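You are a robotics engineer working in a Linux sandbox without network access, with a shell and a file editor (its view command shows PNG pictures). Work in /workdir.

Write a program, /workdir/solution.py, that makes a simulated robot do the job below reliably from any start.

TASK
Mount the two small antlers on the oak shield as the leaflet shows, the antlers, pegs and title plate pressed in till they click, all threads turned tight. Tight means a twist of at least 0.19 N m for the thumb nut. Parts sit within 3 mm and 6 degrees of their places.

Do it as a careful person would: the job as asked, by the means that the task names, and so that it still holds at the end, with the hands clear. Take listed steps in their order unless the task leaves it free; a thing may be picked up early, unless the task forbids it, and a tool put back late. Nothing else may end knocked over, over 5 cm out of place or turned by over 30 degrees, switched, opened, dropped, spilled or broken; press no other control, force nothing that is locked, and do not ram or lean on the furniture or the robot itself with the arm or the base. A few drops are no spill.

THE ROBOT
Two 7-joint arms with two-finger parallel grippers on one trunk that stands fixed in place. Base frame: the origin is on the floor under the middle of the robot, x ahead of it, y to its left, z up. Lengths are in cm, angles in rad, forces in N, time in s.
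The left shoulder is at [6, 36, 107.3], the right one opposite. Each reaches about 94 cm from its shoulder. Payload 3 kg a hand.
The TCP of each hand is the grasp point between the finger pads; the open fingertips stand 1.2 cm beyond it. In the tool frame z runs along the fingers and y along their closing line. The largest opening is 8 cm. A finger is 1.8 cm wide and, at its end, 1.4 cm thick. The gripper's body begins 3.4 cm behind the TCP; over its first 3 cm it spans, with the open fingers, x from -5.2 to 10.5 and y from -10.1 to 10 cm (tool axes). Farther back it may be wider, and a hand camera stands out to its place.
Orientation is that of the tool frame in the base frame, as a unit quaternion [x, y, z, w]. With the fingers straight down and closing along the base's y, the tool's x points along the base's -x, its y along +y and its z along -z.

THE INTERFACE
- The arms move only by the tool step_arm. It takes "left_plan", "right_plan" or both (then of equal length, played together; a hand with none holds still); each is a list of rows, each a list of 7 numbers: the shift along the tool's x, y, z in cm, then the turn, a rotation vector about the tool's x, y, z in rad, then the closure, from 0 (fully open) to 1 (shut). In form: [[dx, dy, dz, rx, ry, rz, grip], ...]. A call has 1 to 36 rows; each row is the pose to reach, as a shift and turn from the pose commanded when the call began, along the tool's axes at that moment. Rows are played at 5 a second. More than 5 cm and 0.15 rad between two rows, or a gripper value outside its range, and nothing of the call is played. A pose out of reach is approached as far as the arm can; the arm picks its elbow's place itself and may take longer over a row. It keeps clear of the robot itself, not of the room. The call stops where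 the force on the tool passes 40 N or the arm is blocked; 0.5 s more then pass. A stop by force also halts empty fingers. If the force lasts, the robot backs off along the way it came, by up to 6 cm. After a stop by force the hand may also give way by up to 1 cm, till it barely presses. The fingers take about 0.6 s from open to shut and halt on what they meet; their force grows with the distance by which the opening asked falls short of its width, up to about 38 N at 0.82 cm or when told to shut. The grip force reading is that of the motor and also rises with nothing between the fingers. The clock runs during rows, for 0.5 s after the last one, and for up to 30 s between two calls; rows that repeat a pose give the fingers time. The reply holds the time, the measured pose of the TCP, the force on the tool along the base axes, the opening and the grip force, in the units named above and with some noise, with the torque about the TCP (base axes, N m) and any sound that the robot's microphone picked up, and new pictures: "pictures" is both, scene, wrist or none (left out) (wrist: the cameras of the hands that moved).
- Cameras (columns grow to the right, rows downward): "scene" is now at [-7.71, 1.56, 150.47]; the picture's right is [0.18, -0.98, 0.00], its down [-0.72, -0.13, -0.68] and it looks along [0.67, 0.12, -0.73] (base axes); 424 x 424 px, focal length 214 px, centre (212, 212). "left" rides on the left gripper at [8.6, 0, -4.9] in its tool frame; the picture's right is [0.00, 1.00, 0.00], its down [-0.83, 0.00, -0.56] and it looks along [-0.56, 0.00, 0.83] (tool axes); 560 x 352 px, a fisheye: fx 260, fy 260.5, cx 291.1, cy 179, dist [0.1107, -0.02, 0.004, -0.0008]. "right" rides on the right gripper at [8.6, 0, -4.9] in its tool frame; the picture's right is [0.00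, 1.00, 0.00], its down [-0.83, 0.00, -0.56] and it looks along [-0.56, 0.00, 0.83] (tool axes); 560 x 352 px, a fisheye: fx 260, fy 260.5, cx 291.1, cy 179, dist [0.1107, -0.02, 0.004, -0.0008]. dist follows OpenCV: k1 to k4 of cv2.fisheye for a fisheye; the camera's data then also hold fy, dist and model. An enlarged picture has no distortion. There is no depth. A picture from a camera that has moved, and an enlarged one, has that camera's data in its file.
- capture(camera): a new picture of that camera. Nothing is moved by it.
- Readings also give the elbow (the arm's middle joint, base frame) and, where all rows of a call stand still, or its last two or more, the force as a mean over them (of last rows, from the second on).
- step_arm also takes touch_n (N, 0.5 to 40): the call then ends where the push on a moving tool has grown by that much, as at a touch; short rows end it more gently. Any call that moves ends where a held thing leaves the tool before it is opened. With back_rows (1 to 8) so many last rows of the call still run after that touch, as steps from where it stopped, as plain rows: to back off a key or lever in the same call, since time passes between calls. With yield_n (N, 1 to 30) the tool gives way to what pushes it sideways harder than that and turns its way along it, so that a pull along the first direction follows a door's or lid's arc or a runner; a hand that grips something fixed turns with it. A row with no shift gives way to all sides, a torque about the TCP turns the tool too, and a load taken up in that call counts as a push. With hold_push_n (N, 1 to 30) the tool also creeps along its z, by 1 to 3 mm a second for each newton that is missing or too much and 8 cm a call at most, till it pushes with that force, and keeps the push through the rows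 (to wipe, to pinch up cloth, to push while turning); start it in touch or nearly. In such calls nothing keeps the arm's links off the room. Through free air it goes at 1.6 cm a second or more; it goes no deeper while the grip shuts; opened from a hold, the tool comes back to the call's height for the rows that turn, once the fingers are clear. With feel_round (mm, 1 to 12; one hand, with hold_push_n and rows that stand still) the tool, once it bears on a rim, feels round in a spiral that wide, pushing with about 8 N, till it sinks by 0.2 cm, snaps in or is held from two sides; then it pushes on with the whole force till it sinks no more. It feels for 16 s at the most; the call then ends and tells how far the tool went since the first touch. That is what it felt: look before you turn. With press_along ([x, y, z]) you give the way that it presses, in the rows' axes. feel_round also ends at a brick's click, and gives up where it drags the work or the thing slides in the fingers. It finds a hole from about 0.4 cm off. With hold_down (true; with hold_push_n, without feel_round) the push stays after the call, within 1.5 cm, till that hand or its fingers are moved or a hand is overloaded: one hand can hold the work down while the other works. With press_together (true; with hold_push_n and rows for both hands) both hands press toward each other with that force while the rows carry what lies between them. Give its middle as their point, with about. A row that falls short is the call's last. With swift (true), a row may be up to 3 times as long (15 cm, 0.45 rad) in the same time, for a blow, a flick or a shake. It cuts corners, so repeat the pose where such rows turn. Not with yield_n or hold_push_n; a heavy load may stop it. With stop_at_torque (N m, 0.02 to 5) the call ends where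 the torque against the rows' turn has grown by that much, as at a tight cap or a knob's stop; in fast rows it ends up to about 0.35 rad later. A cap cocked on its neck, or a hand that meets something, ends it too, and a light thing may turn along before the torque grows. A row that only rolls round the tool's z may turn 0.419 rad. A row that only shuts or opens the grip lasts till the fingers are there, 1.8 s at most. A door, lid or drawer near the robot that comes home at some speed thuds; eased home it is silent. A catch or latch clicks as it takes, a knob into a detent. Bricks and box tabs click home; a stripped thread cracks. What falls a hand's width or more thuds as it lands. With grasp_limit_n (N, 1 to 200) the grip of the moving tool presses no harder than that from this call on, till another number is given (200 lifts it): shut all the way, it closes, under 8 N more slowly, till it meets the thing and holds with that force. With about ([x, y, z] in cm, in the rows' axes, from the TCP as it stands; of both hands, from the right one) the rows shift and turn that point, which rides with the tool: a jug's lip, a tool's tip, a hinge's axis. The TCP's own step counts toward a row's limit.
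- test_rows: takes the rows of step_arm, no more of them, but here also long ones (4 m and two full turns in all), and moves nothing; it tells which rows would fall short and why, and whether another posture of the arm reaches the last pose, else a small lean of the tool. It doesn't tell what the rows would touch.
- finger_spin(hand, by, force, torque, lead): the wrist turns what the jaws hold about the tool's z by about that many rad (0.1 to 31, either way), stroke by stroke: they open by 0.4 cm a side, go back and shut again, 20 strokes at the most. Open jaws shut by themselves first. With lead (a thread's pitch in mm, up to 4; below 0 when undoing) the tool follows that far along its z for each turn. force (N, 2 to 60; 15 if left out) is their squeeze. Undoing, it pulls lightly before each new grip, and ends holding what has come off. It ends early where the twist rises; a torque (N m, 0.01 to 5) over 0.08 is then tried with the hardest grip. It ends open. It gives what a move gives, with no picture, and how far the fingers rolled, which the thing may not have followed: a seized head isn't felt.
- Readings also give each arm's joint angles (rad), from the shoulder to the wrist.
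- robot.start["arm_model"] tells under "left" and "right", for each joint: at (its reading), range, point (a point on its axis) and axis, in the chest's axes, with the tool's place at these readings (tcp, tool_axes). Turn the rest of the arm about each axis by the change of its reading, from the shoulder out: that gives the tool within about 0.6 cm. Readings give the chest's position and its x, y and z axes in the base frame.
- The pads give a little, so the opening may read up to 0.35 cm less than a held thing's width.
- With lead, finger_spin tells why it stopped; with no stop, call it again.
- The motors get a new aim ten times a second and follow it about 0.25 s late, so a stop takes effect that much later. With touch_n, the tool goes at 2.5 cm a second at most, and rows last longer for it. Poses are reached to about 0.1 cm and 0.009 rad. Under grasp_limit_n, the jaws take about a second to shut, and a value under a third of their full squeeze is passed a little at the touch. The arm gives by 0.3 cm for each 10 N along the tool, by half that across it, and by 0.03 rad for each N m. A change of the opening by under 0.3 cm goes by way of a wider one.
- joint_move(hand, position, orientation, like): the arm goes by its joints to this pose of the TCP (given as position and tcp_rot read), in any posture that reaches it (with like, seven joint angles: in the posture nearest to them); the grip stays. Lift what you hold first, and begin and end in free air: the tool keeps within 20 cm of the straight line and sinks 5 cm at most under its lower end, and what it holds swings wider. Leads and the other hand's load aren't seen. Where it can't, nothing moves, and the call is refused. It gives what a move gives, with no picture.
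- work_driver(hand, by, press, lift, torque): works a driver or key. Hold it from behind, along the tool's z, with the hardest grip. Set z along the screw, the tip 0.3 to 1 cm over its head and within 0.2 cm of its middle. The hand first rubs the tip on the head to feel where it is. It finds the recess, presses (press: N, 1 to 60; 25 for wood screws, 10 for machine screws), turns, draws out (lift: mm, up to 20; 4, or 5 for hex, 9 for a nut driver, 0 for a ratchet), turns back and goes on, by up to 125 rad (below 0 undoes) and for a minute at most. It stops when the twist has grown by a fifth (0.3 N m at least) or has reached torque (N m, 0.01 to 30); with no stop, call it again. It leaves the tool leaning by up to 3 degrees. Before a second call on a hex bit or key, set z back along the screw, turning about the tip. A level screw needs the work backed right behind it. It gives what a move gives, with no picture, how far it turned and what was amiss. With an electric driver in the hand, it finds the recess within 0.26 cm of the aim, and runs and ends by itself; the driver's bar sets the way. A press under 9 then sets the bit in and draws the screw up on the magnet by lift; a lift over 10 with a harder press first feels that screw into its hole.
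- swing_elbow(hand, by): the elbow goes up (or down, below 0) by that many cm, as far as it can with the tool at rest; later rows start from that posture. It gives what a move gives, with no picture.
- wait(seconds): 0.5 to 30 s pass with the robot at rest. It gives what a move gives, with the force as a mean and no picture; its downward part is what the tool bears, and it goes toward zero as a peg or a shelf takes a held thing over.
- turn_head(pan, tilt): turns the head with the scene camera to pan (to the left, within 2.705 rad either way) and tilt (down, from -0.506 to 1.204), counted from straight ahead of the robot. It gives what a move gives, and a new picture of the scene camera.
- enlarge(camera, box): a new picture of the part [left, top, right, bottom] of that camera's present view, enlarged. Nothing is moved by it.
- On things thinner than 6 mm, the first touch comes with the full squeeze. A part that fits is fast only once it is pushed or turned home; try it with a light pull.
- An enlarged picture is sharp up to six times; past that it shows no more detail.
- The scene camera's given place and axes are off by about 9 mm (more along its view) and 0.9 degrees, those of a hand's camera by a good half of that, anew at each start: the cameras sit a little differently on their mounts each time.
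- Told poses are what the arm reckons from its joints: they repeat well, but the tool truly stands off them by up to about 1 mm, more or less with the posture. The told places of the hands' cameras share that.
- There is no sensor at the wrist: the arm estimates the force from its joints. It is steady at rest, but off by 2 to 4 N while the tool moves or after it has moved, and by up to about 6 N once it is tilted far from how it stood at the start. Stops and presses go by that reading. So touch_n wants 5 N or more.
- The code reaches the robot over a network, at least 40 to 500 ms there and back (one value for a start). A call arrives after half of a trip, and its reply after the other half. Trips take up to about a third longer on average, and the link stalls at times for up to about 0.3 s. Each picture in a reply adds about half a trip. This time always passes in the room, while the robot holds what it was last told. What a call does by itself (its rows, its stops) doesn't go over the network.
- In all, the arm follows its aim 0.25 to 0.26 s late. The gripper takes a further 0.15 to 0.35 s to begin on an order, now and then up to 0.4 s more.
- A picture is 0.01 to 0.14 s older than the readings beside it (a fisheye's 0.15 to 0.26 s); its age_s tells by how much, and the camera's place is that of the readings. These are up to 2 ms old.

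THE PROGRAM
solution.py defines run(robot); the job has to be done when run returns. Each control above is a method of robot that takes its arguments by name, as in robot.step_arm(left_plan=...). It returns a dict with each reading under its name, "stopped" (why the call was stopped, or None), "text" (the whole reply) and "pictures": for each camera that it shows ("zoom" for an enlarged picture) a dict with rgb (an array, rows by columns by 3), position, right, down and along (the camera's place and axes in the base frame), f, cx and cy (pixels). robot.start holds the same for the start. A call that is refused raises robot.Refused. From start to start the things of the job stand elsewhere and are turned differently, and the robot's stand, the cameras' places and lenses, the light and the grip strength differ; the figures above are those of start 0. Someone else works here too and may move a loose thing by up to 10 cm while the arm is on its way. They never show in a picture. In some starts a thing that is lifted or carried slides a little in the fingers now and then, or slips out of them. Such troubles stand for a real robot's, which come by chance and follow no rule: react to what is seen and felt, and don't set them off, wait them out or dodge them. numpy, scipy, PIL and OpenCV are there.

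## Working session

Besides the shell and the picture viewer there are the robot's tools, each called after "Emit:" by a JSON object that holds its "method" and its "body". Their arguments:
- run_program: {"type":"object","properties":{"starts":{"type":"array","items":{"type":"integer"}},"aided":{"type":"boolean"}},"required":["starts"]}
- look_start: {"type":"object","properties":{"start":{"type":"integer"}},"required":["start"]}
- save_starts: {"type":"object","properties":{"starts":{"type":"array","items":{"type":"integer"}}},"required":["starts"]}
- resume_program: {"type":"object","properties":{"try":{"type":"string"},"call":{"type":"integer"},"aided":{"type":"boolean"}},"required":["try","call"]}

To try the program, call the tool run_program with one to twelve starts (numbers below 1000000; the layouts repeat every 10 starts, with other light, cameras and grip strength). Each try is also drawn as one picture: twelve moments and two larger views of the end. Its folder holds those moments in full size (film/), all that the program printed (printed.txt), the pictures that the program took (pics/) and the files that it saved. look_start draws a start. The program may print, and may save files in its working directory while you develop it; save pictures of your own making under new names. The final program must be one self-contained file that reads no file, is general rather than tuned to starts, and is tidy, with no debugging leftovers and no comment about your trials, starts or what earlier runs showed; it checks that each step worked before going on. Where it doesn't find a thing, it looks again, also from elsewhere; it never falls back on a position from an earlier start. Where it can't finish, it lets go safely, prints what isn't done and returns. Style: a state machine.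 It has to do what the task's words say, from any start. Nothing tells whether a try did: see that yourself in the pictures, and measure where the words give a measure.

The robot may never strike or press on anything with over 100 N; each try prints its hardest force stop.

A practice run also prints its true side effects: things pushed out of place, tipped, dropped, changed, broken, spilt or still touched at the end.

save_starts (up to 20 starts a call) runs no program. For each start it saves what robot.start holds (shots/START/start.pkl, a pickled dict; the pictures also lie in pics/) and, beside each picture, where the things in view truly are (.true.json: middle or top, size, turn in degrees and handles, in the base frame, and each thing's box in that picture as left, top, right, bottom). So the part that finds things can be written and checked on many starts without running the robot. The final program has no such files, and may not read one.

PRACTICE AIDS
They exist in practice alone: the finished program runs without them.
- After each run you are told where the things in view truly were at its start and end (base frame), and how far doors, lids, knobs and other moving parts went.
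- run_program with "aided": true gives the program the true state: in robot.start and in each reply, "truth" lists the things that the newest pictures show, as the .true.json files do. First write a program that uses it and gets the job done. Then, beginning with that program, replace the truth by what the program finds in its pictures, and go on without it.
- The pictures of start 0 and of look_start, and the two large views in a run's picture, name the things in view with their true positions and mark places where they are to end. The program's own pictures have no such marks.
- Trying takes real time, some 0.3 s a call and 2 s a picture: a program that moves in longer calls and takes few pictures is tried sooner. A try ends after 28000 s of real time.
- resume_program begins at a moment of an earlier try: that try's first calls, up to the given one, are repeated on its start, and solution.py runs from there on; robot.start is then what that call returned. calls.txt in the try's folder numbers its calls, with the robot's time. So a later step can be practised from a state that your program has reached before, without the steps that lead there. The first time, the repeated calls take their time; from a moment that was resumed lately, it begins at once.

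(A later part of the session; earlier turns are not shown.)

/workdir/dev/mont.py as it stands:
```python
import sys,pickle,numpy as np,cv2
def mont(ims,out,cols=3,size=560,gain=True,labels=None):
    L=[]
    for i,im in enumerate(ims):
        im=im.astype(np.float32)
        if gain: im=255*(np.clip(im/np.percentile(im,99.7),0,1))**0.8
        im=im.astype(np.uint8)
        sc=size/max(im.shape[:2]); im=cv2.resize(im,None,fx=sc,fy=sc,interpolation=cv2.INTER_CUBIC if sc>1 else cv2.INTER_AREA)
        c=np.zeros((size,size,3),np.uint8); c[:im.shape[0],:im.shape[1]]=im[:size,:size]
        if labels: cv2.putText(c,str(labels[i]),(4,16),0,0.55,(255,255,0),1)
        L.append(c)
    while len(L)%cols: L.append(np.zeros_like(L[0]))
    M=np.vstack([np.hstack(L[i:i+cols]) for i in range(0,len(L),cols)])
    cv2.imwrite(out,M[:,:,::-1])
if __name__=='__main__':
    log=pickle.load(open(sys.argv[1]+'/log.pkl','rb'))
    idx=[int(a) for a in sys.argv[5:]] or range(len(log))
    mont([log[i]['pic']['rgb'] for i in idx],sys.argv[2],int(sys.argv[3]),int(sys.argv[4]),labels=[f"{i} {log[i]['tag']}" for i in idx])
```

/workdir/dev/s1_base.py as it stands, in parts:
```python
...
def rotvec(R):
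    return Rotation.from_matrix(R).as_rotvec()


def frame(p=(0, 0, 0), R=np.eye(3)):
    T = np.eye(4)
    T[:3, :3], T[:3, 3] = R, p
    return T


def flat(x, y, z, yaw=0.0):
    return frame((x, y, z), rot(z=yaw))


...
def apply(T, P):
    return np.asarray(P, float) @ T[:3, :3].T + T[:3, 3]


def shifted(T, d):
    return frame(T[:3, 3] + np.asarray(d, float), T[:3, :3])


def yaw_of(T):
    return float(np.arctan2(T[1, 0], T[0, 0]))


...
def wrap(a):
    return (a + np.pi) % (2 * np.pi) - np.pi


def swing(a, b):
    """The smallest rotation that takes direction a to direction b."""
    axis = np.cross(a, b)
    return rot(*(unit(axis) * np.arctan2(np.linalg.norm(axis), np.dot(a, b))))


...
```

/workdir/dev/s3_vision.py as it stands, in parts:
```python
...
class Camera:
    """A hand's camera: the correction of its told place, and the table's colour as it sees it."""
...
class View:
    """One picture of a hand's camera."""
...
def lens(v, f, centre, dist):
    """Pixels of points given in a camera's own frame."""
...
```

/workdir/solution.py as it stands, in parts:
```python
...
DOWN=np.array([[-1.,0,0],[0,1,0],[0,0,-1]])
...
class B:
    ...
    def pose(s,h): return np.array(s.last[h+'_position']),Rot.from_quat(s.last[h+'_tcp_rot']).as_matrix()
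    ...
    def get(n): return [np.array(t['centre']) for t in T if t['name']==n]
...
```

View /workdir/pics/a.png

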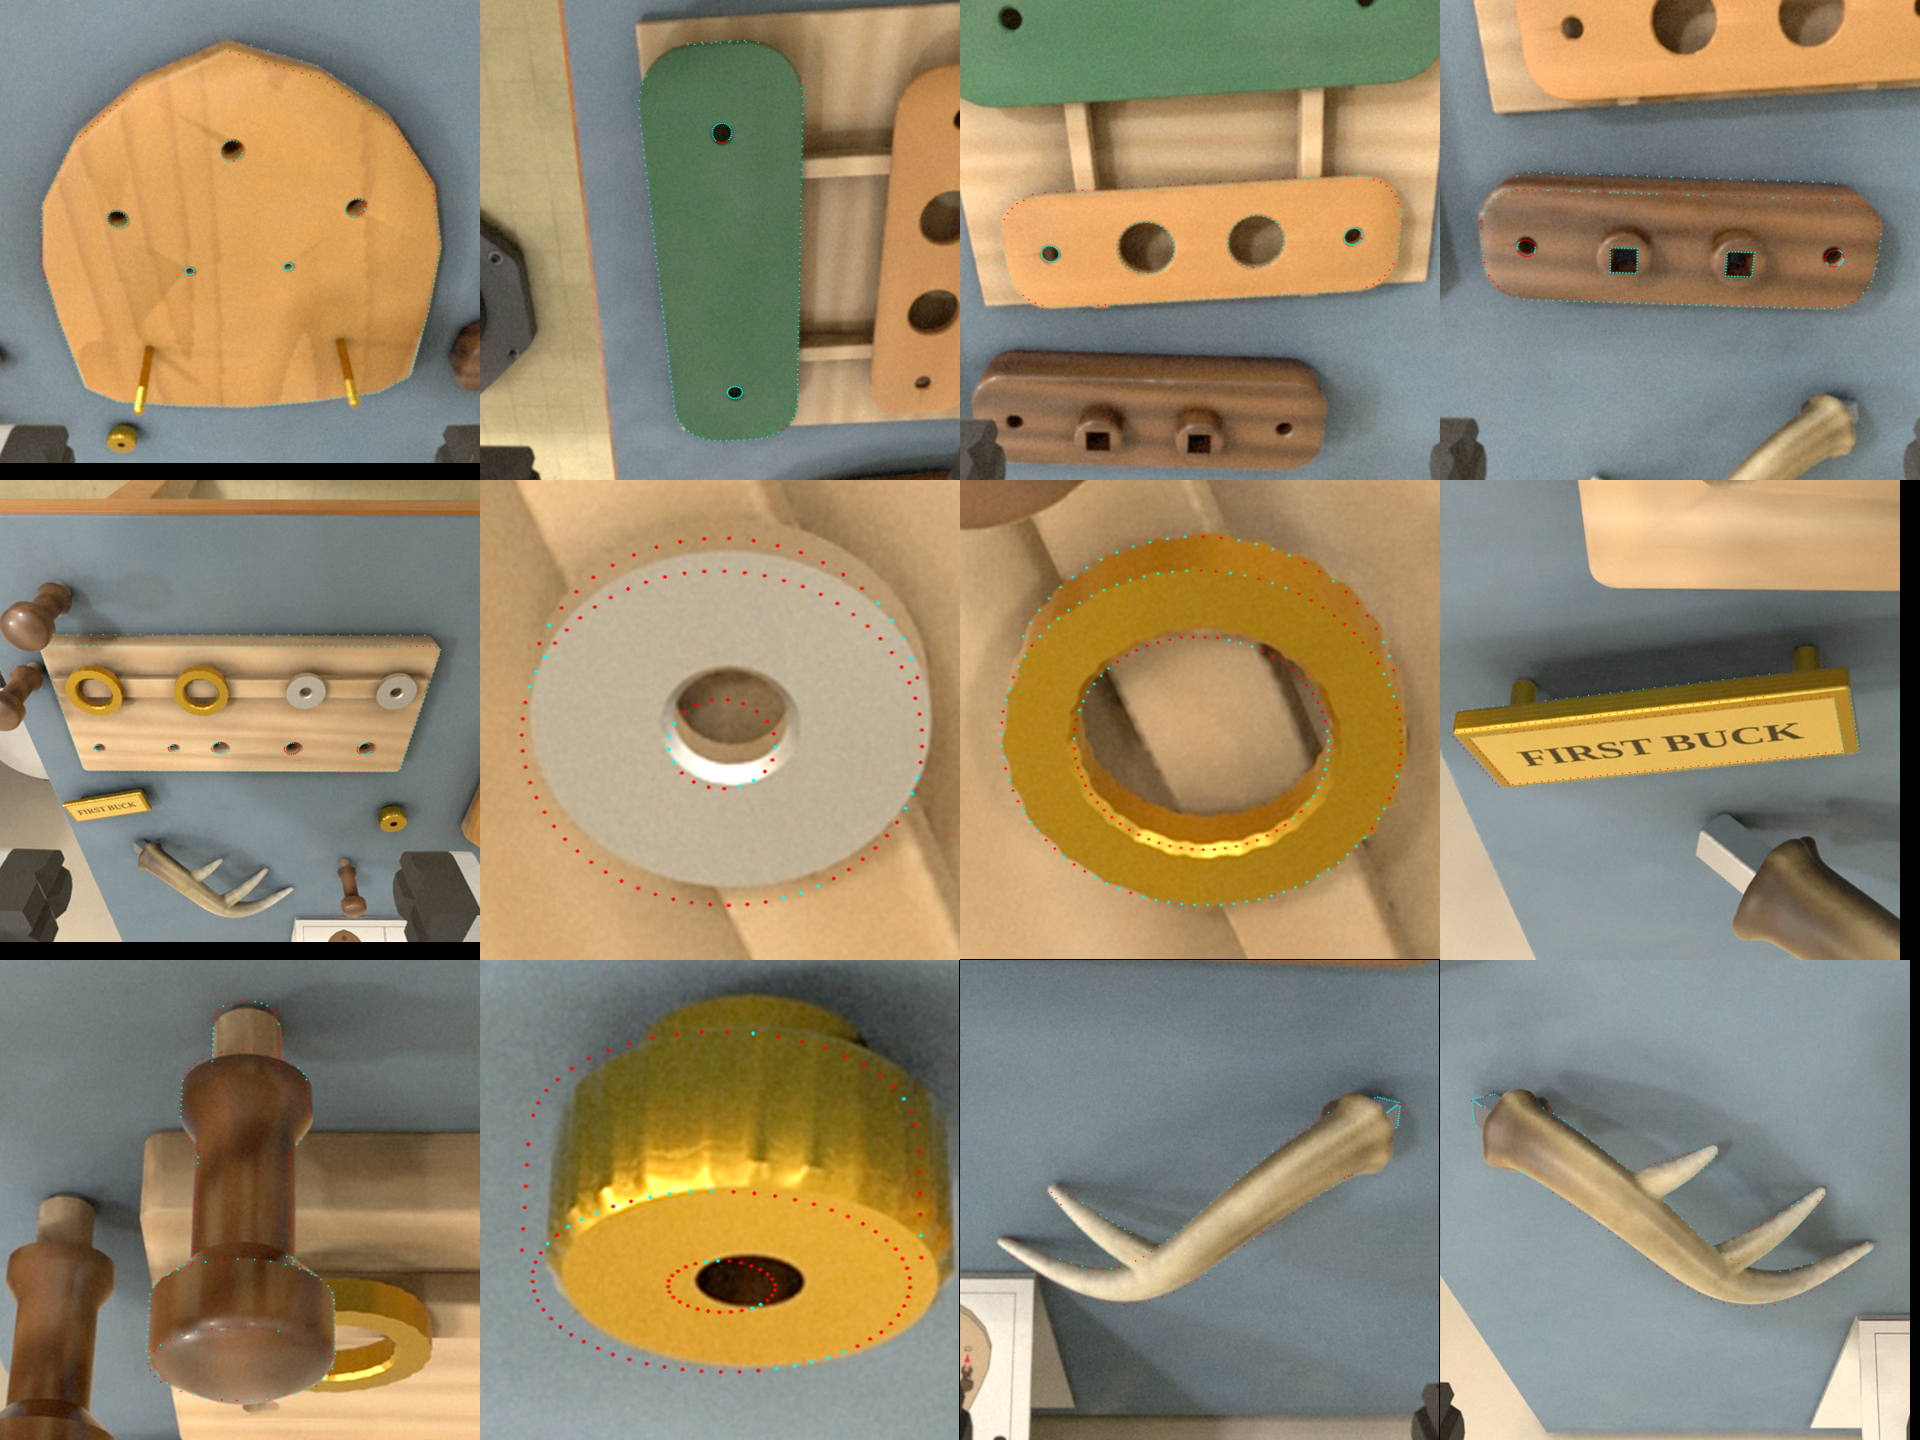

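```bash
cd /workdir; cat tab.py; python3 tab.py 0 7 1; ls runs shots; cat shots/7/pics/*scene*.true.json | head -60
```

```text
import json,pickle,sys
for s in sys.argv[1:]:
    T={}
    for c in ['scene','left','right']:
        for t in json.load(open(f'shots/{s}/pics/000_{c}.true.json'))['things']:
            T[(t['name'],tuple(t['centre']))]=t
    d=pickle.load(open(f'shots/{s}/start.pkl','rb'))
    print('==',s,d['left_position'],d['right_position'],d['head pan, tilt'],d['chest position'])
    for k,t in T.items(): print('  ',t['name'],t['centre'],t['size'],t['yaw'],t['tilt'],t['foot_top_z'],{a:b for a,b in t.items() if a not in('name','centre','size','yaw','tilt','foot_top_z','box')})
== 0 [52.35, 31.22, 104.32] [48.26, -5.04, 99.9] [0.178, 0.822] [0.01, -0.0, 107.31]
   oak shield [70.1, 26.6, 77.5] [23.0, 25.0, 7.0] 88.0 0 [74.0, 81.0] {}
   backing pad [61.8, 58.7, 75.8] [18.6, 6.0, 0.5] -95.0 0 [75.6, 76.1] {}
   walnut block [78.9, 53.0, 75.7] [16.2, 5.0, 3.5] -88.0 0 [74.0, 77.5] {}
   leather cover [70.7, 57.9, 75.8] [16.2, 5.0, 0.4] -95.0 0 [75.6, 76.0] {}
   thick washer [64.1, 8.4, 76.5] [2.5, 2.5, 0.4] -179.0 0 [76.3, 76.7] {}
   thick washer [64.2, 2.6, 76.5] [2.5, 2.5, 0.4] -179.0 0 [76.3, 76.7] {}
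   brass collar [64.3, -4.1, 76.6] [3.5, 3.5, 0.6] -179.0 0 [76.3, 76.9] {}
   brass collar [64.4, -10.9, 76.6] [3.5, 3.5, 0.6] -179.0 0 [76.3, 76.9] {}
   thumb nut [86.4, 33.6, 74.8] [2.5, 2.4, 1.6] 99.0 0 [74.0, 75.6] {}
   thumb nut [89.4, 14.2, 74.8] [2.5, 2.4, 1.6] -11.0 0 [74.0, 75.6] {}
   forked antler [91.3, 53.3, 74.9] [9.5, 15.4, 10.6] -172.0 47 [64.7, 85.1] {}
   three-point antler [87.3, -5.3, 74.8] [9.5, 15.3, 10.6] -8.0 47 [64.7, 85.0] {}
   title plate [58.5, -7.2, 74.8] [7.2, 2.4, 1.7] -83.0 0 [74.0, 75.7] {}
   hanging peg [79.0, 8.7, 76.9] [2.4, 2.4, 5.8] -63.0 0 [74.0, 79.8] {}
   hanging peg [56.9, 9.5, 76.9] [2.4, 2.4, 5.8] -14.0 0 [74.0, 79.8] {}
   hanging peg [76.8, -10.3, 76.9] [2.4, 2.4, 5.8] -6.0 0 [74.0, 79.8] {}
== 7 [47.87, 20.63, 102.92] [55.18, -15.37, 106.21] [0.145, 0.782] [-0.0, -0.0, 107.3]
   oak shield [69.8, 19.1, 77.5] [23.0, 25.0, 7.0] -87.0 0 [74.0, 81.0] {}
   backing pad [59.7, 44.1, 75.8] [18.6, 6.0, 0.5] -87.0 0 [75.6, 76.1] {}
   walnut block [77.5, 42.3, 75.7] [16.2, 5.0, 3.5] -92.0 0 [74.0, 77.5] {}
   leather cover [68.7, 44.6, 75.8] [16.2, 5.0, 0.4] -87.0 0 [75.6, 76.0] {}
   thick washer [63.1, -2.5, 76.5] [2.5, 2.5, 0.4] 180.0 0 [76.3, 76.7] {}
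   thick washer [63.1, -8.3, 76.5] [2.5, 2.5, 0.4] 180.0 0 [76.3, 76.7] {}
   brass collar [63.1, -15.0, 76.6] [3.5, 3.5, 0.6] 180.0 0 [76.3, 76.9] {}
   brass collar [63.1, -21.8, 76.6] [3.5, 3.5, 0.6] 180.0 0 [76.3, 76.9] {}
   thumb nut [87.8, 9.6, 74.8] [2.5, 2.4, 1.6] -72.0 0 [74.0, 75.6] {}
   thumb nut [78.0, 1.1, 74.8] [2.5, 2.4, 1.6] -161.0 0 [74.0, 75.6] {}
   forked antler [91.3, 43.3, 74.9] [9.5, 15.4, 10.6] -172.0 47 [64.7, 85.1] {}
   three-point antler [87.3, -15.3, 74.8] [9.5, 15.3, 10.6] -8.0 47 [64.7, 85.0] {}
   title plate [75.8, -24.1, 74.8] [7.2, 2.4, 1.7] 103.0 0 [74.0, 75.7] {}
   hanging peg [57.5, -23.2, 76.9] [2.4, 2.4, 5.8] 19.0 0 [74.0, 79.8] {}
   hanging peg [86.2, -1.8, 76.9] [2.4, 2.4, 5.8] -68.0 0 [74.0, 79.8] {}
   hanging peg [62.9, -26.6, 76.9] [2.4, 2.4, 5.8] 103.0 0 [74.0, 79.8] {}
== 1 [50.15, 28.35, 103.36] [49.12, -18.2, 99.27] [0.075, 0.59] [-0.0, -0.0, 107.31]
   oak shield [81.3, 17.2, 77.5] [23.0, 25.0, 7.0] -87.0 0 [74.0, 81.0] {}
   backing pad [61.0, 41.3, 75.8] [18.6, 6.0, 0.5] -87.0 0 [75.6, 76.1] {}
   walnut block [78.4, 42.3, 75.7] [16.2, 5.0, 3.5] -86.0 0 [74.0, 77.5] {}
   leather cover [70.0, 41.8, 75.8] [16.2, 5.0, 0.4] -87.0 0 [75.6, 76.0] {}
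   thick washer [63.1, -2.5, 76.5] [2.5, 2.5, 0.4] 180.0 0 [76.3, 76.7] {}
   thick washer [63.1, -8.3, 76.5] [2.5, 2.5, 0.4] 180.0 0 [76.3, 76.7] {}
   brass collar [63.1, -15.0, 76.6] [3.5, 3.5, 0.6] 180.0 0 [76.3, 76.9] {}
   brass collar [63.1, -21.8, 76.6] [3.5, 3.5, 0.6] 180.0 0 [76.3, 76.9] {}
   thumb nut [63.9, 24.2, 74.8] [2.5, 2.4, 1.6] 166.0 0 [74.0, 75.6] {}
   thumb nut [82.3, -2.2, 74.8] [2.5, 2.4, 1.6] 9.0 0 [74.0, 75.6] {}
   forked antler [91.3, 43.3, 74.9] [9.5, 15.4, 10.6] -172.0 47 [64.7, 85.1] {}
   three-point antler [87.3, -15.3, 74.8] [9.5, 15.3, 10.6] -8.0 47 [64.7, 85.0] {}
   title plate [74.4, -21.2, 75.0] [7.2, 2.4, 1.7] 26.0 4 [73.9, 76.2] {}
   hanging peg [58.1, 1.2, 76.9] [2.4, 2.4, 5.8] -157.0 0 [74.0, 79.8] {}
   hanging peg [69.6, -27.2, 76.9] [2.4, 2.4, 5.8] -122.0 0 [74.0, 79.8] {}
   hanging peg [74.4, -1.8, 76.9] [2.4, 2.4, 5.8] 162.0 0 [74.0, 79.8] {}
runs:
002_start1
003_start1
004_start1
005_start1
006_start1
007_start7

shots:
0
1
2
3
4
5
6
7
8
9
{"time_s": 0.0, "things": [{"name": "oak shield", "centre": [69.8, 19.1, 77.5], "size": [23.0, 25.0, 7.0], "yaw": -87.0, "tilt": 0, "foot_top_z": [74.0, 81.0], "box": [176, 192, 224, 229]}, {"name": "backing pad", "centre": [59.7, 44.1, 75.8], "size": [18.6, 6.0, 0.5], "yaw": -87.0, "tilt": 0, "foot_top_z": [75.6, 76.1], "box": [123, 212, 163, 223]}, {"name": "walnut block", "centre": [77.5, 42.3, 75.7], "size": [16.2, 5.0, 3.5], "yaw": -92.0, "tilt": 0, "foot_top_z": [74.0, 77.5], "box": [143, 189, 175, 200]}, {"name": "leather cover", "centre": [68.7, 44.6, 75.8], "size": [16.2, 5.0, 0.4], "yaw": -87.0, "tilt": 0, "foot_top_z": [75.6, 76.0], "box": [132, 200, 165, 209]}, {"name": "thick washer", "centre": [63.1, -2.5, 76.5], "size": [2.5, 2.5, 0.4], "yaw": 180.0, "tilt": 0, "foot_top_z":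 [76.3, 76.7]}, {"name": "thick washer", "centre": [63.1, -8.3, 76.5], "size": [2.5, 2.5, 0.4], "yaw": 180.0, "tilt": 0, "foot_top_z": [76.3, 76.7]}, {"name": "brass collar", "centre": [63.1, -15.0, 76.6], "size": [3.5, 3.5, 0.6], "yaw": 180.0, "tilt": 0, "foot_top_z": [76.3, 76.9], "box": [267, 221, 275, 228]}, {"name": "brass collar", "centre": [63.1, -21.8, 76.6], "size": [3.5, 3.5, 0.6], "yaw": 180.0, "tilt": 0, "foot_top_z": [76.3, 76.9], "box": [282, 223, 291, 230]}, {"name": "thumb nut", "centre": [87.8, 9.6, 74.8], "size": [2.5, 2.4, 1.6], "yaw": -72.0, "tilt": 0, "foot_top_z": [74.0, 75.6]}, {"name": "thumb nut", "centre": [78.0, 1.1, 74.8], "size": [2.5, 2.4, 1.6], "yaw": -161.0, "tilt": 0, "foot_top_z": [74.0, 75.6]}, {"name": "forked antler", "centre": [91.3, 43.3, 74.9], "size": [9.5, 15.4, 10.6], "yaw": -172.0, "tilt": 47, "foot_top_z": [64.7, 85.1]}, {"name": "three-point antler", "centre": [87.3, -15.3, 74.8], "size": [9.5, 15.3, 10.6], "yaw": -8.0, "tilt": 47, "foot_top_z": [64.7, 85.0], "box": [253, 184, 285, 202]}, {"name": "title plate", "centre": [75.8, -24.1, 74.8], "size": [7.2, 2.4, 1.7], "yaw": 103.0, "tilt": 0, "foot_top_z": [74.0, 75.7], "box": [280, 207, 296, 211]}, {"name": "hanging peg", "centre": [57.5, -23.2, 76.9], "size": [2.4, 2.4, 5.8], "yaw": 19.0, "tilt": 0, "foot_top_z": [74.0, 79.8], "box": [288, 230, 296, 241]}, {"name": "hanging peg", "centre": [86.2, -1.8, 76.9], "size": [2.4, 2.4, 5.8], "yaw": -68.0, "tilt": 0, "foot_top_z": [74.0, 79.8], "box": [242, 184, 246, 194]}, {"name": "hanging peg", "centre": [62.9, -26.6, 76.9], "size": [2.4, 2.4, 5.8], "yaw": 103.0, "tilt": 0, "foot_top_z": [74.0, 79.8], "box": [295, 221, 302, 232]}]}
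```

View /workdir/start0/pics/000_scene.png

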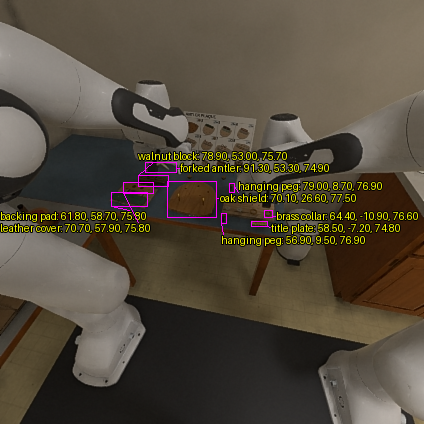

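```bash
cd /workdir; cat > dev/s4_arm.py <<'EOF'

# ---------------------------------------------------------------- arms

def hand_pose(p, yaw, lean=(0.0, 0.0, 0.0)):
    """The tool pointing down with its camera behind it, seen along yaw, then turned by lean."""
    return frame(p, rot(*lean) @ rot(z=yaw) @ DOWN)


class Arm:
    """One arm with its gripper and camera."""

    def __init__(self, robot, side):
        self.robot, self.side = robot, side
        self.sign = 1 if side == 'left' else -1
        self.shoulder = np.array(robot.start['chest position']) + [6.0, 36.0 * self.sign, 0.0]
        self.camera = Camera()
        self.grip, self.limit = 0.0, None
        self.read(robot.start)

    def read(self, reply):
        side = self.side
        if side + '_position' in reply:
            self.pose = frame(reply[side + '_position'], Rotation.from_quat(reply[side + '_tcp_rot']).as_matrix())
            self.width = reply[side + '_width']
            self.force = np.array(reply.get(side + '_mean force', reply[side + '_contact_force']), float)
        return reply

    def split(self, T):
        """A pose's lean from straight down, and its roll from the middle of the wrist's range."""
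        lean = swing(-UP, T[:3, 2])
        x, y = T[:2, 3] - self.shoulder[:2]
        return rotvec(lean), wrap(yaw_of(lean.T @ T[:3, :3] @ DOWN) - np.arctan2(y, x) + self.sign * np.pi / 4)

    def between(self, A, B, pace):
        """Poses on the way from A to B that keep the wrist within its range."""
        (lean_a, roll_a), (lean_b, roll_b) = self.split(A), self.split(B)
        if gap(A, B)[1] < 0.4:
            roll_b = roll_a + wrap(roll_b - roll_a)
        n = int(max(gap(A, B)[0] / pace, gap(A, B)[1] / 0.14)) + 1
        while True:
            way = [A]
            for t in np.arange(1, n + 1) / n:
                p = A[:3, 3] + t * (B[:3, 3] - A[:3, 3])
                x, y = p[:2] - self.shoulder[:2]
                yaw = roll_a + t * (roll_b - roll_a) + np.arctan2(y, x) - self.sign * np.pi / 4
                way.append(hand_pose(p, yaw, lean_a + t * (lean_b - lean_a)))
            if max(gap(a, b)[1] for a, b in zip(way, way[1:])) < 0.14:
                return way[1:]
            n += 1 + n // 8

    def rows(self, way):
        steps = [inv(self.pose) @ T for T in way]
        return [[*map(float, S[:3, 3]), *map(float, rotvec(S[:3, :3])), float(self.grip)] for S in steps]

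    def play(self, rows, **options):
        return self.read(self.robot.step_arm(**{self.side + '_plan': rows}, **options))

    def go(self, *poses, pace=4.5, rest=0, **options):
        """Moves through the poses, by pace cm a row, and stays for rest rows."""
        way = [self.pose]
        for T in poses:
            way += self.between(way[-1], T, pace)
        way = way[1:] + way[-1:] * rest
        while True:
            n = 1
            while n < min(36, len(way)) and gap(self.pose, way[n])[1] < 2.4:
                n += 1
            now, way = way[:n], way[n:]
            reply = self.play(self.rows(now), **options)
            if reply['stopped'] or not way:
                return reply

    def settle(self, T):
        """Moves to a pose nearby and takes out what the arm falls short."""
        reply = self.go(T, pace=2.0, rest=1)
        shift, turn = gap(self.pose, T)
        if not reply['stopped'] and (shift > 0.025 or turn > 0.004):
            reply = self.go(T, rest=1)
        return reply

    def jaws(self, width, force=200.0):
        self.grip = float(np.clip(1 - width / 8.0, 0, 1))
        return self.play([[0.0] * 6 + [self.grip]] * 2, grasp_limit_n=force)

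    def look(self):
        return View(self.robot.capture(camera=self.side)['pictures'][self.side], self.camera, self.width)

    def zoom(self, point, radius):
        """An enlarged picture of what lies within radius of the point."""
        lens_of = self.robot.start['pictures'][self.side]
        own = apply(inv(self.pose @ MOUNT @ self.camera.fix), point)
        f, centre = np.array([lens_of['f'], lens_of['fy']]), np.array([lens_of['cx'], lens_of['cy']])
        size = np.array(lens_of['rgb'].shape[1::-1])
        half = float(np.clip(1.1 * f[0] * np.arctan2(radius, np.linalg.norm(own)), 47, size[1] / 2 - 1))
        middle = np.clip(lens(own, f, centre, lens_of['dist']), half, size - half)
        box = [int(v) for v in np.r_[middle - half, middle + half]]
        return View(self.robot.enlarge(camera=self.side, box=box)['pictures']['zoom'], self.camera, self.width)
EOF
cat > dev/xlib.py <<'EOF'

# ---- experiment helpers
import pickle
np.set_printoptions(precision=2,suppress=True,linewidth=170)
LOG=[]
class Spy:
    def __init__(s,r): s.r=r; s.start=r.start; s.Refused=r.Refused; s.n=0; s.truth=r.start.get('truth'); s.last=None
    def __getattr__(s,name):
        f=getattr(s.r,name)
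        def g(**k):
            r=f(**k); s.n+=1; s.last=r
            if r.get('truth'): s.truth=r['truth']
            for c,p in (r.get('pictures') or {}).items(): LOG.append(dict(n=s.n,cam=c,hand=k.get('camera',c),pic=p,truth=r.get('truth'),tag=TAG[0],width=WID.get(k.get('camera',c))))
            for h in('left','right'):
                if h+'_width' in r: WID[h]=r[h+'_width']
            if r.get('stopped'): print('   STOP',s.n,r['stopped'])
            return r
        return g
TAG=['']; WID={}
def say(tag,a,r=None,full=False):
    TAG[0]=tag
    r=r or a.robot.last
    extra=[l for l in r['text'].split('\n') if not l.startswith(('left_','right_','chest','head','time'))]
    print(a.robot.n,tag,'t',r.get('time'),a.pose[:3,3],'w',a.width,'gf',r.get(a.side+'_gripper_force'),'F',a.force,'T',r.get(a.side+'_ft_torque'),' | '.join(extra)[:600])
def tr(R,name,near=None):
    c=[t for t in R.truth if name in t['name']]
    if near is not None: c.sort(key=lambda t:np.linalg.norm(np.array(t['centre'][:2])-np.array(near)[:2]))
    return c[0] if c else None
def show(R,*names):
    for t in R.truth:
        if any(n in t['name'] for n in names): print('     truth',t['name'],t['centre'],t['yaw'],t['tilt'],t['foot_top_z'])
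def save(): pickle.dump(LOG,open('log.pkl','wb'))
def best_yaw(a,p,yaw,period=np.pi):
    c=[yaw+k*period for k in range(int(round(2*np.pi/period)))]
    return min(c,key=lambda y:abs(a.split(hand_pose(p,y))[1]))
EOF
cat > dev/mk.sh <<'EOF'
#!/bin/bash
# mk.sh exp : experiment build
cd /workdir; cat dev/s[1-4]_*.py dev/xlib.py dev/$1.py > solution.py; python3 -c "import ast;ast.parse(open('solution.py').read())"
EOF
chmod +x dev/mk.sh
cat > dev/e5.py <<'EOF'
def run(robot):
    R=Spy(robot); L=Arm(R,'left')
    try: body(R,L)
    finally: save()
def body(R,L):
    sh=tr(R,'shield'); ys=np.radians(sh['yaw'])
    S=flat(*sh['centre'][:2],74,ys)@flat(0,-0.77,0)
    mid=apply(S,[0,6.3,0]); print('stud mid',mid)
    T0={n:tr(R,n) for n in('pad','block','cover')}
    seat=76.0
    for n,w,zg,bottom,h in(('pad',7.4,76.65,75.6,0.5),('block',7.0,76.0,74.0,2.5),('cover',6.6,76.65,75.6,0.4)):
        t=T0[n]; p=np.array([*t['centre'][:2],zg]); y=np.radians(t['yaw']); y=best_yaw(L,p,y)
        G=hand_pose(p,y)
        L.grip=1-w/8
        L.go(shifted(G,[0,0,12]),rest=1); L.look(); say(n+' above',L); show(R,n)
        L.go(shifted(G,[0,0,3])); L.settle(G); say(n+' down',L)
        L.jaws(0,12 if n!='block' else 30); say(n+' shut',L)
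        L.go(shifted(G,[0,0,11]),rest=1); L.look(); say(n+' lifted',L); show(R,n)
        y2=ys+np.pi*round((y-ys)/np.pi)
        P=hand_pose([mid[0],mid[1],81.4+zg-bottom],y2)
        L.go(shifted(P,[0,0,4])); L.settle(P); L.look(); say(n+' over studs',L); show(R,n,'shield')
        L.zoom(apply(L.pose,[-6.2,0,1.3]),2); L.zoom(apply(L.pose,[6.2,0,1.3]),2)
        E=hand_pose([mid[0],mid[1],seat+zg-bottom+0.15],y2)
        r=L.go(E,pace=0.4,touch_n=6); say(n+' lowered',L)
        L.look(); show(R,n,'shield')
        if r['stopped'] and L.pose[2,3]>E[2,3]+2:
            r=L.play([[0.0]*6+[L.grip]]*3,hold_push_n=8,feel_round=4); say(n+' felt',L)
            L.look(); show(R,n,'shield')
            r=L.go(frame([*L.pose[:2,3],E[2,3]],L.pose[:3,:3]),pace=0.4,touch_n=8); say(n+' lowered2',L)
        L.jaws(w); say(n+' open',L)
        L.go(shifted(L.pose,[0,0,12]),rest=1); L.look(); say(n+' left',L); show(R,n,'shield')
        seat+=h
EOF
dev/mk.sh e5
```

```text
(no output)
```

Emit:
{"method": "run_program", "body": {"starts": [0], "aided": true}}

```text
start 0: the program ran to its end; ended at 94 s after 60 calls; force stops 0; side effects: none; picture: runs/008_start0/film.png
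truly, at the start (base frame, cm): oak shield middle [70.1, 26.6, 77.5], turned 88.0 degrees; backing pad middle [61.8, 58.7, 75.8], turned -95.0 degrees; walnut block middle [78.9, 53.0, 75.7], turned -88.0 degrees; leather cover middle [70.7, 57.9, 75.8], turned -95.0 degrees; thick washer middle [64.1, 8.4, 76.5], turned -179.0 degrees; thick washer middle [64.2, 2.6, 76.5], turned -179.0 degrees; brass collar middle [64.3, -4.1, 76.6], turned -179.0 degrees; brass collar middle [64.4, -10.9, 76.6], turned -179.0 degrees; thumb nut middle [86.4, 33.6, 74.8], turned 99.0 degrees; thumb nut middle [89.4, 14.2, 74.8], turned -11.0 degrees; forked antler middle [91.3, 53.3, 74.9], turned -172.0 degrees; three-point antler middle [87.3, -5.3, 74.8], turned -8.0 degrees; title plate middle [58.5, -7.2, 74.8], turned -83.0 degrees; hanging peg middle [79.0, 8.7, 76.9], turned -63.0 degrees; hanging peg middle [56.9, 9.5, 76.9], turned -14.0 degrees; hanging peg middle [76.8, -10.3, 76.9], turned -6.0 degrees
truly, at the end (base frame, cm): oak shield middle [70.1, 26.6, 77.5], turned 88.0 degrees; backing pad middle [64.6, 26.9, 76.2], turned -92.0 degrees; walnut block middle [64.7, 26.9, 78.2], turned -92.0 degrees; leather cover middle [64.6, 26.8, 79.3], turned -92.0 degrees; thick washer middle [64.1, 8.4, 76.5], turned -179.0 degrees; thick washer middle [64.2, 2.6, 76.5], turned -179.0 degrees; brass collar middle [64.3, -4.1, 76.6], turned -179.0 degrees; brass collar middle [64.4, -10.9, 76.6], turned -179.0 degrees; thumb nut middle [86.4, 33.6, 74.8], turned 99.0 degrees; thumb nut middle [89.4, 14.2, 74.8], turned -11.0 degrees; forked antler middle [91.3, 53.3, 74.9], turned -172.0 degrees; three-point antler middle [87.3, -5.3, 74.8], turned -8.0 degrees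; title plate middle [58.5, -7.2, 74.8], turned -83.0 degrees; hanging peg middle [79.0, 8.7, 76.9], turned -63.0 degrees; hanging peg middle [56.9, 9.5, 76.9], turned -14.0 degrees; hanging peg middle [76.8, -10.3, 76.9], turned -6.0 degrees
78.47] w 4.95 gf 31.8 F [-0.09 -1.34  3.09] T [0.17, 0.08, -0.03] left joints allow a turn about the tool's z of: [2.793, -4.014] | the left tool went since the first touch: [0.13, 0.0, -2.36] | stopped in row 3 (left hand): it sank and bears again, or is held from two sides; the commanded pose is now the measured one
     truth oak shield [70.1, 26.6, 77.5] 88.0 0 [74.0, 81.0]
     truth walnut block [64.7, 26.9, 78.2] -92.0 0 [76.5, 80.0]
38 block lowered2 t 63.0 [64.73 26.9  78.63] w 4.95 gf 31.7 F [ 0.3 -2.1 -1.7] T [0.21, 0.02, 0.1] left joints allow a turn about the tool's z of: [2.793, -4.014]
39 block open t 64.5 [64.74 26.89 78.64] w 6.98 gf 0.0 F [ 0.1  -1.87 -0.74] T [0.17, 0.06, 0.04] left joints allow a turn about the tool's z of: [2.793, -4.014]
41 block left t None [64.72 26.86 90.62] w 6.98 gf None F [ 0.7 -4.1  0.6] T None taken
     truth oak shield [70.1, 26.6, 77.5] 88.0 0 [74.0, 81.0]
     truth walnut block [64.7, 26.9, 78.2] -92.0 0 [76.5, 80.0]
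43 cover above t None [70.72 57.91 88.7 ] w 6.55 gf None F [ 1.6 -4.1 -1.7] T None taken
     truth leather cover [70.7, 57.9, 75.8] -95.0 0 [75.6, 76.0]
46 cover down t 74.9 [70.69 57.88 76.61] w 6.55 gf 0.1 F [ 0.9 -1.6  0.3] T [0.08, 0.13, 0.05] left joints allow a turn about the tool's z of: [2.094, -4.538]
47 cover shut t 77.4 [70.7  57.88 76.59] w 4.95 gf 10.5 F [ 0.93 -2.3  -0.38] T [0.14, 0.18, -0.02] left joints allow a turn about the tool's z of: [2.094, -4.538]
49 cover lifted t None [70.64 57.94 87.71] w 4.95 gf None F [-0.3 -1.8 -0.1] T None taken
     truth leather cover [70.6, 58.0, 86.9] -94.0 0 [86.6, 87.1]
53 cover over studs t None [64.57 26.8  82.47] w 4.95 gf None F [-0.7 -3.8  0. ] T None taken
     truth oak shield [70.1, 26.6, 77.5] 88.0 0 [74.0, 81.0]
     truth leather cover [64.5, 26.9, 81.7] -92.0 0 [81.4, 81.9]
56 cover lowered t 89.4 [64.63 26.76 80.22] w 4.95 gf 10.9 F [ 3.7 -1.8  1.2] T [0.22, 0.15, -0.13] left joints allow a turn about the tool's z of: [2.793, -4.189]
     truth oak shield [70.1, 26.6, 77.5] 88.0 0 [74.0, 81.0]
     truth leather cover [64.6, 26.8, 79.4] -92.0 1 [79.1, 79.8]
58 cover open t 91.8 [64.6  26.75 80.2 ] w 6.55 gf 0.1 F [ 2.35 -1.92 -0.02] T [0.1, 0.27, 0.03] left joints allow a turn about the tool's z of: [2.793, -4.189]
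60 cover left t None [64.51 26.8  92.21] w 6.55 gf None F [ 0.9 -1.2 -1.4] T None taken
     truth oak shield [70.1, 26.6, 77.5] 88.0 0 [74.0, 81.0]
     truth leather cover [64.6, 26.8, 79.3] -92.0 2 [78.9, 79.8]
```

```bash
cd /workdir; cat runs/008_start0/printed.txt | cut -c1-330 | head -50; cat > dev/lm.py <<'EOF'
import sys,pickle; sys.path.insert(0,'/workdir/dev')
from mont import mont
log=pickle.load(open(sys.argv[1]+'/log.pkl','rb'))
idx=[int(a) for a in sys.argv[4:]] or range(len(log))
mont([log[i]['pic']['rgb'] for i in idx],'pics/a.png',int(sys.argv[2]),int(sys.argv[3]),labels=[f"{i} n{log[i]['n']} {log[i]['tag']}" for i in idx])
EOF
python3 dev/lm.py runs/008_start0 5 400
```

```text
stud mid [64.57 26.79 74.  ]
2 pad above t None [61.77 58.73 88.62] w 7.41 gf None F [-0.2 -0.7 -0.3] T None taken
     truth backing pad [61.8, 58.7, 75.8] -95.0 0 [75.6, 76.1]
5 pad down t 8.7 [61.74 58.66 76.61] w 7.41 gf 0.0 F [ 0.1 -2.  -1.5] T [0.23, 0.1, -0.06] left joints allow a turn about the tool's z of: [2.269, -4.712]
6 pad shut t 11.4 [61.74 58.66 76.61] w 5.97 gf 10.5 F [-0.1  -2.37 -1.35] T [0.29, 0.04, -0.07] left joints allow a turn about the tool's z of: [2.269, -4.712]
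8 pad lifted t None [61.74 58.79 87.68] w 5.97 gf None F [-1.  -1.6  0.6] T None taken
     truth backing pad [61.7, 58.8, 86.9] -95.0 1 [86.5, 87.2]
12 pad over studs t None [64.6  26.77 82.49] w 5.97 gf None F [-1.  -1.2 -2.1] T None taken
     truth oak shield [70.1, 26.6, 77.5] 88.0 0 [74.0, 81.0]
     truth backing pad [64.5, 26.8, 81.7] -92.0 0 [81.4, 82.0]
15 pad lowered t 26.7 [64.62 26.82 77.26] w 5.97 gf 10.9 F [ 2.2 -1.   2.2] T [0.14, -0.06, 0.0] left joints allow a turn about the tool's z of: [2.793, -4.189]
     truth oak shield [70.1, 26.6, 77.5] 88.0 0 [74.0, 81.0]
     truth backing pad [64.6, 26.9, 76.5] -92.0 0 [76.2, 76.8]
17 pad open t 29.4 [64.62 26.82 77.26] w 7.37 gf 0.1 F [-1.25 -0.9   0.14] T [0.07, -0.2, 0.03] left joints allow a turn about the tool's z of: [2.793, -4.189]
19 pad left t None [64.52 26.89 89.17] w 7.37 gf None F [-0.1 -1.3 -0.8] T None taken
     truth oak shield [70.1, 26.6, 77.5] 88.0 0 [74.0, 81.0]
     truth backing pad [64.6, 26.9, 76.2] -92.0 0 [76.0, 76.5]
21 block above t None [78.89 52.93 87.92] w 6.94 gf None F [ 0.  -3.  -0.9] T None taken
     truth walnut block [78.9, 53.0, 75.7] -88.0 0 [74.0, 77.5]
24 block down t 39.5 [78.91 53.01 76.  ] w 6.94 gf 0.0 F [-0.3 -2.9  0. ] T [0.25, 0.0, -0.03] left joints allow a turn about the tool's z of: [2.094, -4.189]
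25 block shut t 41.7 [78.91 53.01 76.01] w 4.95 gf 31.4 F [-0.11 -2.8   0.66] T [0.27, -0.06, -0.01] left joints allow a turn about the tool's z of: [2.094, -4.189]
27 block lifted t None [78.85 53.   87.01] w 4.95 gf None F [ 0.5 -3.2 -0.9] T None taken
     truth walnut block [78.8, 53.0, 86.7] -88.0 0 [84.9, 88.5]
31 block over studs t None [64.62 26.78 83.41] w 4.95 gf None F [ 0.  -1.7 -1.3] T None taken
     truth oak shield [70.1, 26.6, 77.5] 88.0 0 [74.0, 81.0]
     truth walnut block [64.5, 26.7, 83.2] -92.0 1 [81.4, 85.0]
   STOP 34 stopped in row 9 (left hand): the force on the tool changed by as much as was asked; the commanded pose now lies on the row's line, as far along as the tool got
34 block lowered t 54.2 [64.62 26.9  80.82] w 4.95 gf 31.8 F [ 2.3 -1.4 -1.4] T [-0.07, -0.15, 0.06] left joints allow a turn about the tool's z of: [2.793, -4.189] | stopped in row 9 (left hand): the force on the tool changed by as much as was asked; the commanded pose now lies on the row's line, as far along as the tool got
     truth oak shield [70.1, 26.6, 77.5] 88.0 0 [74.0, 81.0]
     truth walnut block [64.6, 26.9, 80.6] -92.0 4 [78.2, 83.0]
   STOP 36 stopped in row 3 (left hand): it sank and bears again, or is held from two sides; the commanded pose is now the measured one
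36 block felt t 61.2 [64.73 26.92 78.47] w 4.95 gf 31.8 F [-0.09 -1.34  3.09] T [0.17, 0.08, -0.03] left joints allow a turn about the tool's z of: [2.793, -4.014] | the left tool went since the first touch: [0.13, 0.0, -2.36] | stopped in row 3 (left hand): it sank and bears again, or is held from two sides; the commanded pose 
     truth oak shield [70.1, 26.6, 77.5] 88.0 0 [74.0, 81.0]
     truth walnut block [64.7, 26.9, 78.2] -92.0 0 [76.5, 80.0]
38 block lowered2 t 63.0 [64.73 26.9  78.63] w 4.95 gf 31.7 F [ 0.3 -2.1 -1.7] T [0.21, 0.02, 0.1] left joints allow a turn about the tool's z of: [2.793, -4.014]
39 block open t 64.5 [64.74 26.89 78.64] w 6.98 gf 0.0 F [ 0.1  -1.87 -0.74] T [0.17, 0.06, 0.04] left joints allow a turn about the tool's z of: [2.793, -4.014]
41 block left t None [64.72 26.86 90.62] w 6.98 gf None F [ 0.7 -4.1  0.6] T None taken
     truth oak shield [70.1, 26.6, 77.5] 88.0 0 [74.0, 81.0]
     truth walnut block [64.7, 26.9, 78.2] -92.0 0 [76.5, 80.0]
43 cover above t None [70.72 57.91 88.7 ] w 6.55 gf None F [ 1.6 -4.1 -1.7] T None taken
     truth leather cover [70.7, 57.9, 75.8] -95.0 0 [75.6, 76.0]
46 cover down t 74.9 [70.69 57.88 76.61] w 6.55 gf 0.1 F [ 0.9 -1.6  0.3] T [0.08, 0.13, 0.05] left joints allow a turn about the tool's z of: [2.094, -4.538]
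47 cover shut t 77.4 [70.7  57.88 76.59] w 4.95 gf 10.5 F [ 0.93 -2.3  -0.38] T [0.14, 0.18, -0.02] left joints allow a turn about the tool's z of: [2.094, -4.538]
49 cover lifted t None [70.64 57.94 87.71] w 4.95 gf None F [-0.3 -1.8 -0.1] T None taken
     truth leather cover [70.6, 58.0, 86.9] -94.0 0 [86.6, 87.1]
53 cover over studs t None [64.57 26.8  82.47] w 4.95 gf None F [-0.7 -3.8  0. ] T None taken
     truth oak shield [70.1, 26.6, 77.5] 88.0 0 [74.0, 81.0]
     truth leather cover [64.5, 26.9, 81.7] -92.0 0 [81.4, 81.9]
56 cover lowered t 89.4 [64.63 26.76 80.22] w 4.95 gf 10.9 F [ 3.7 -1.8  1.2] T [0.22, 0.15, -0.13] left joints allow a turn about the tool's z of: [2.793, -4.189]
     truth oak shield [70.1, 26.6, 77.5] 88.0 0 [74.0, 81.0]
```

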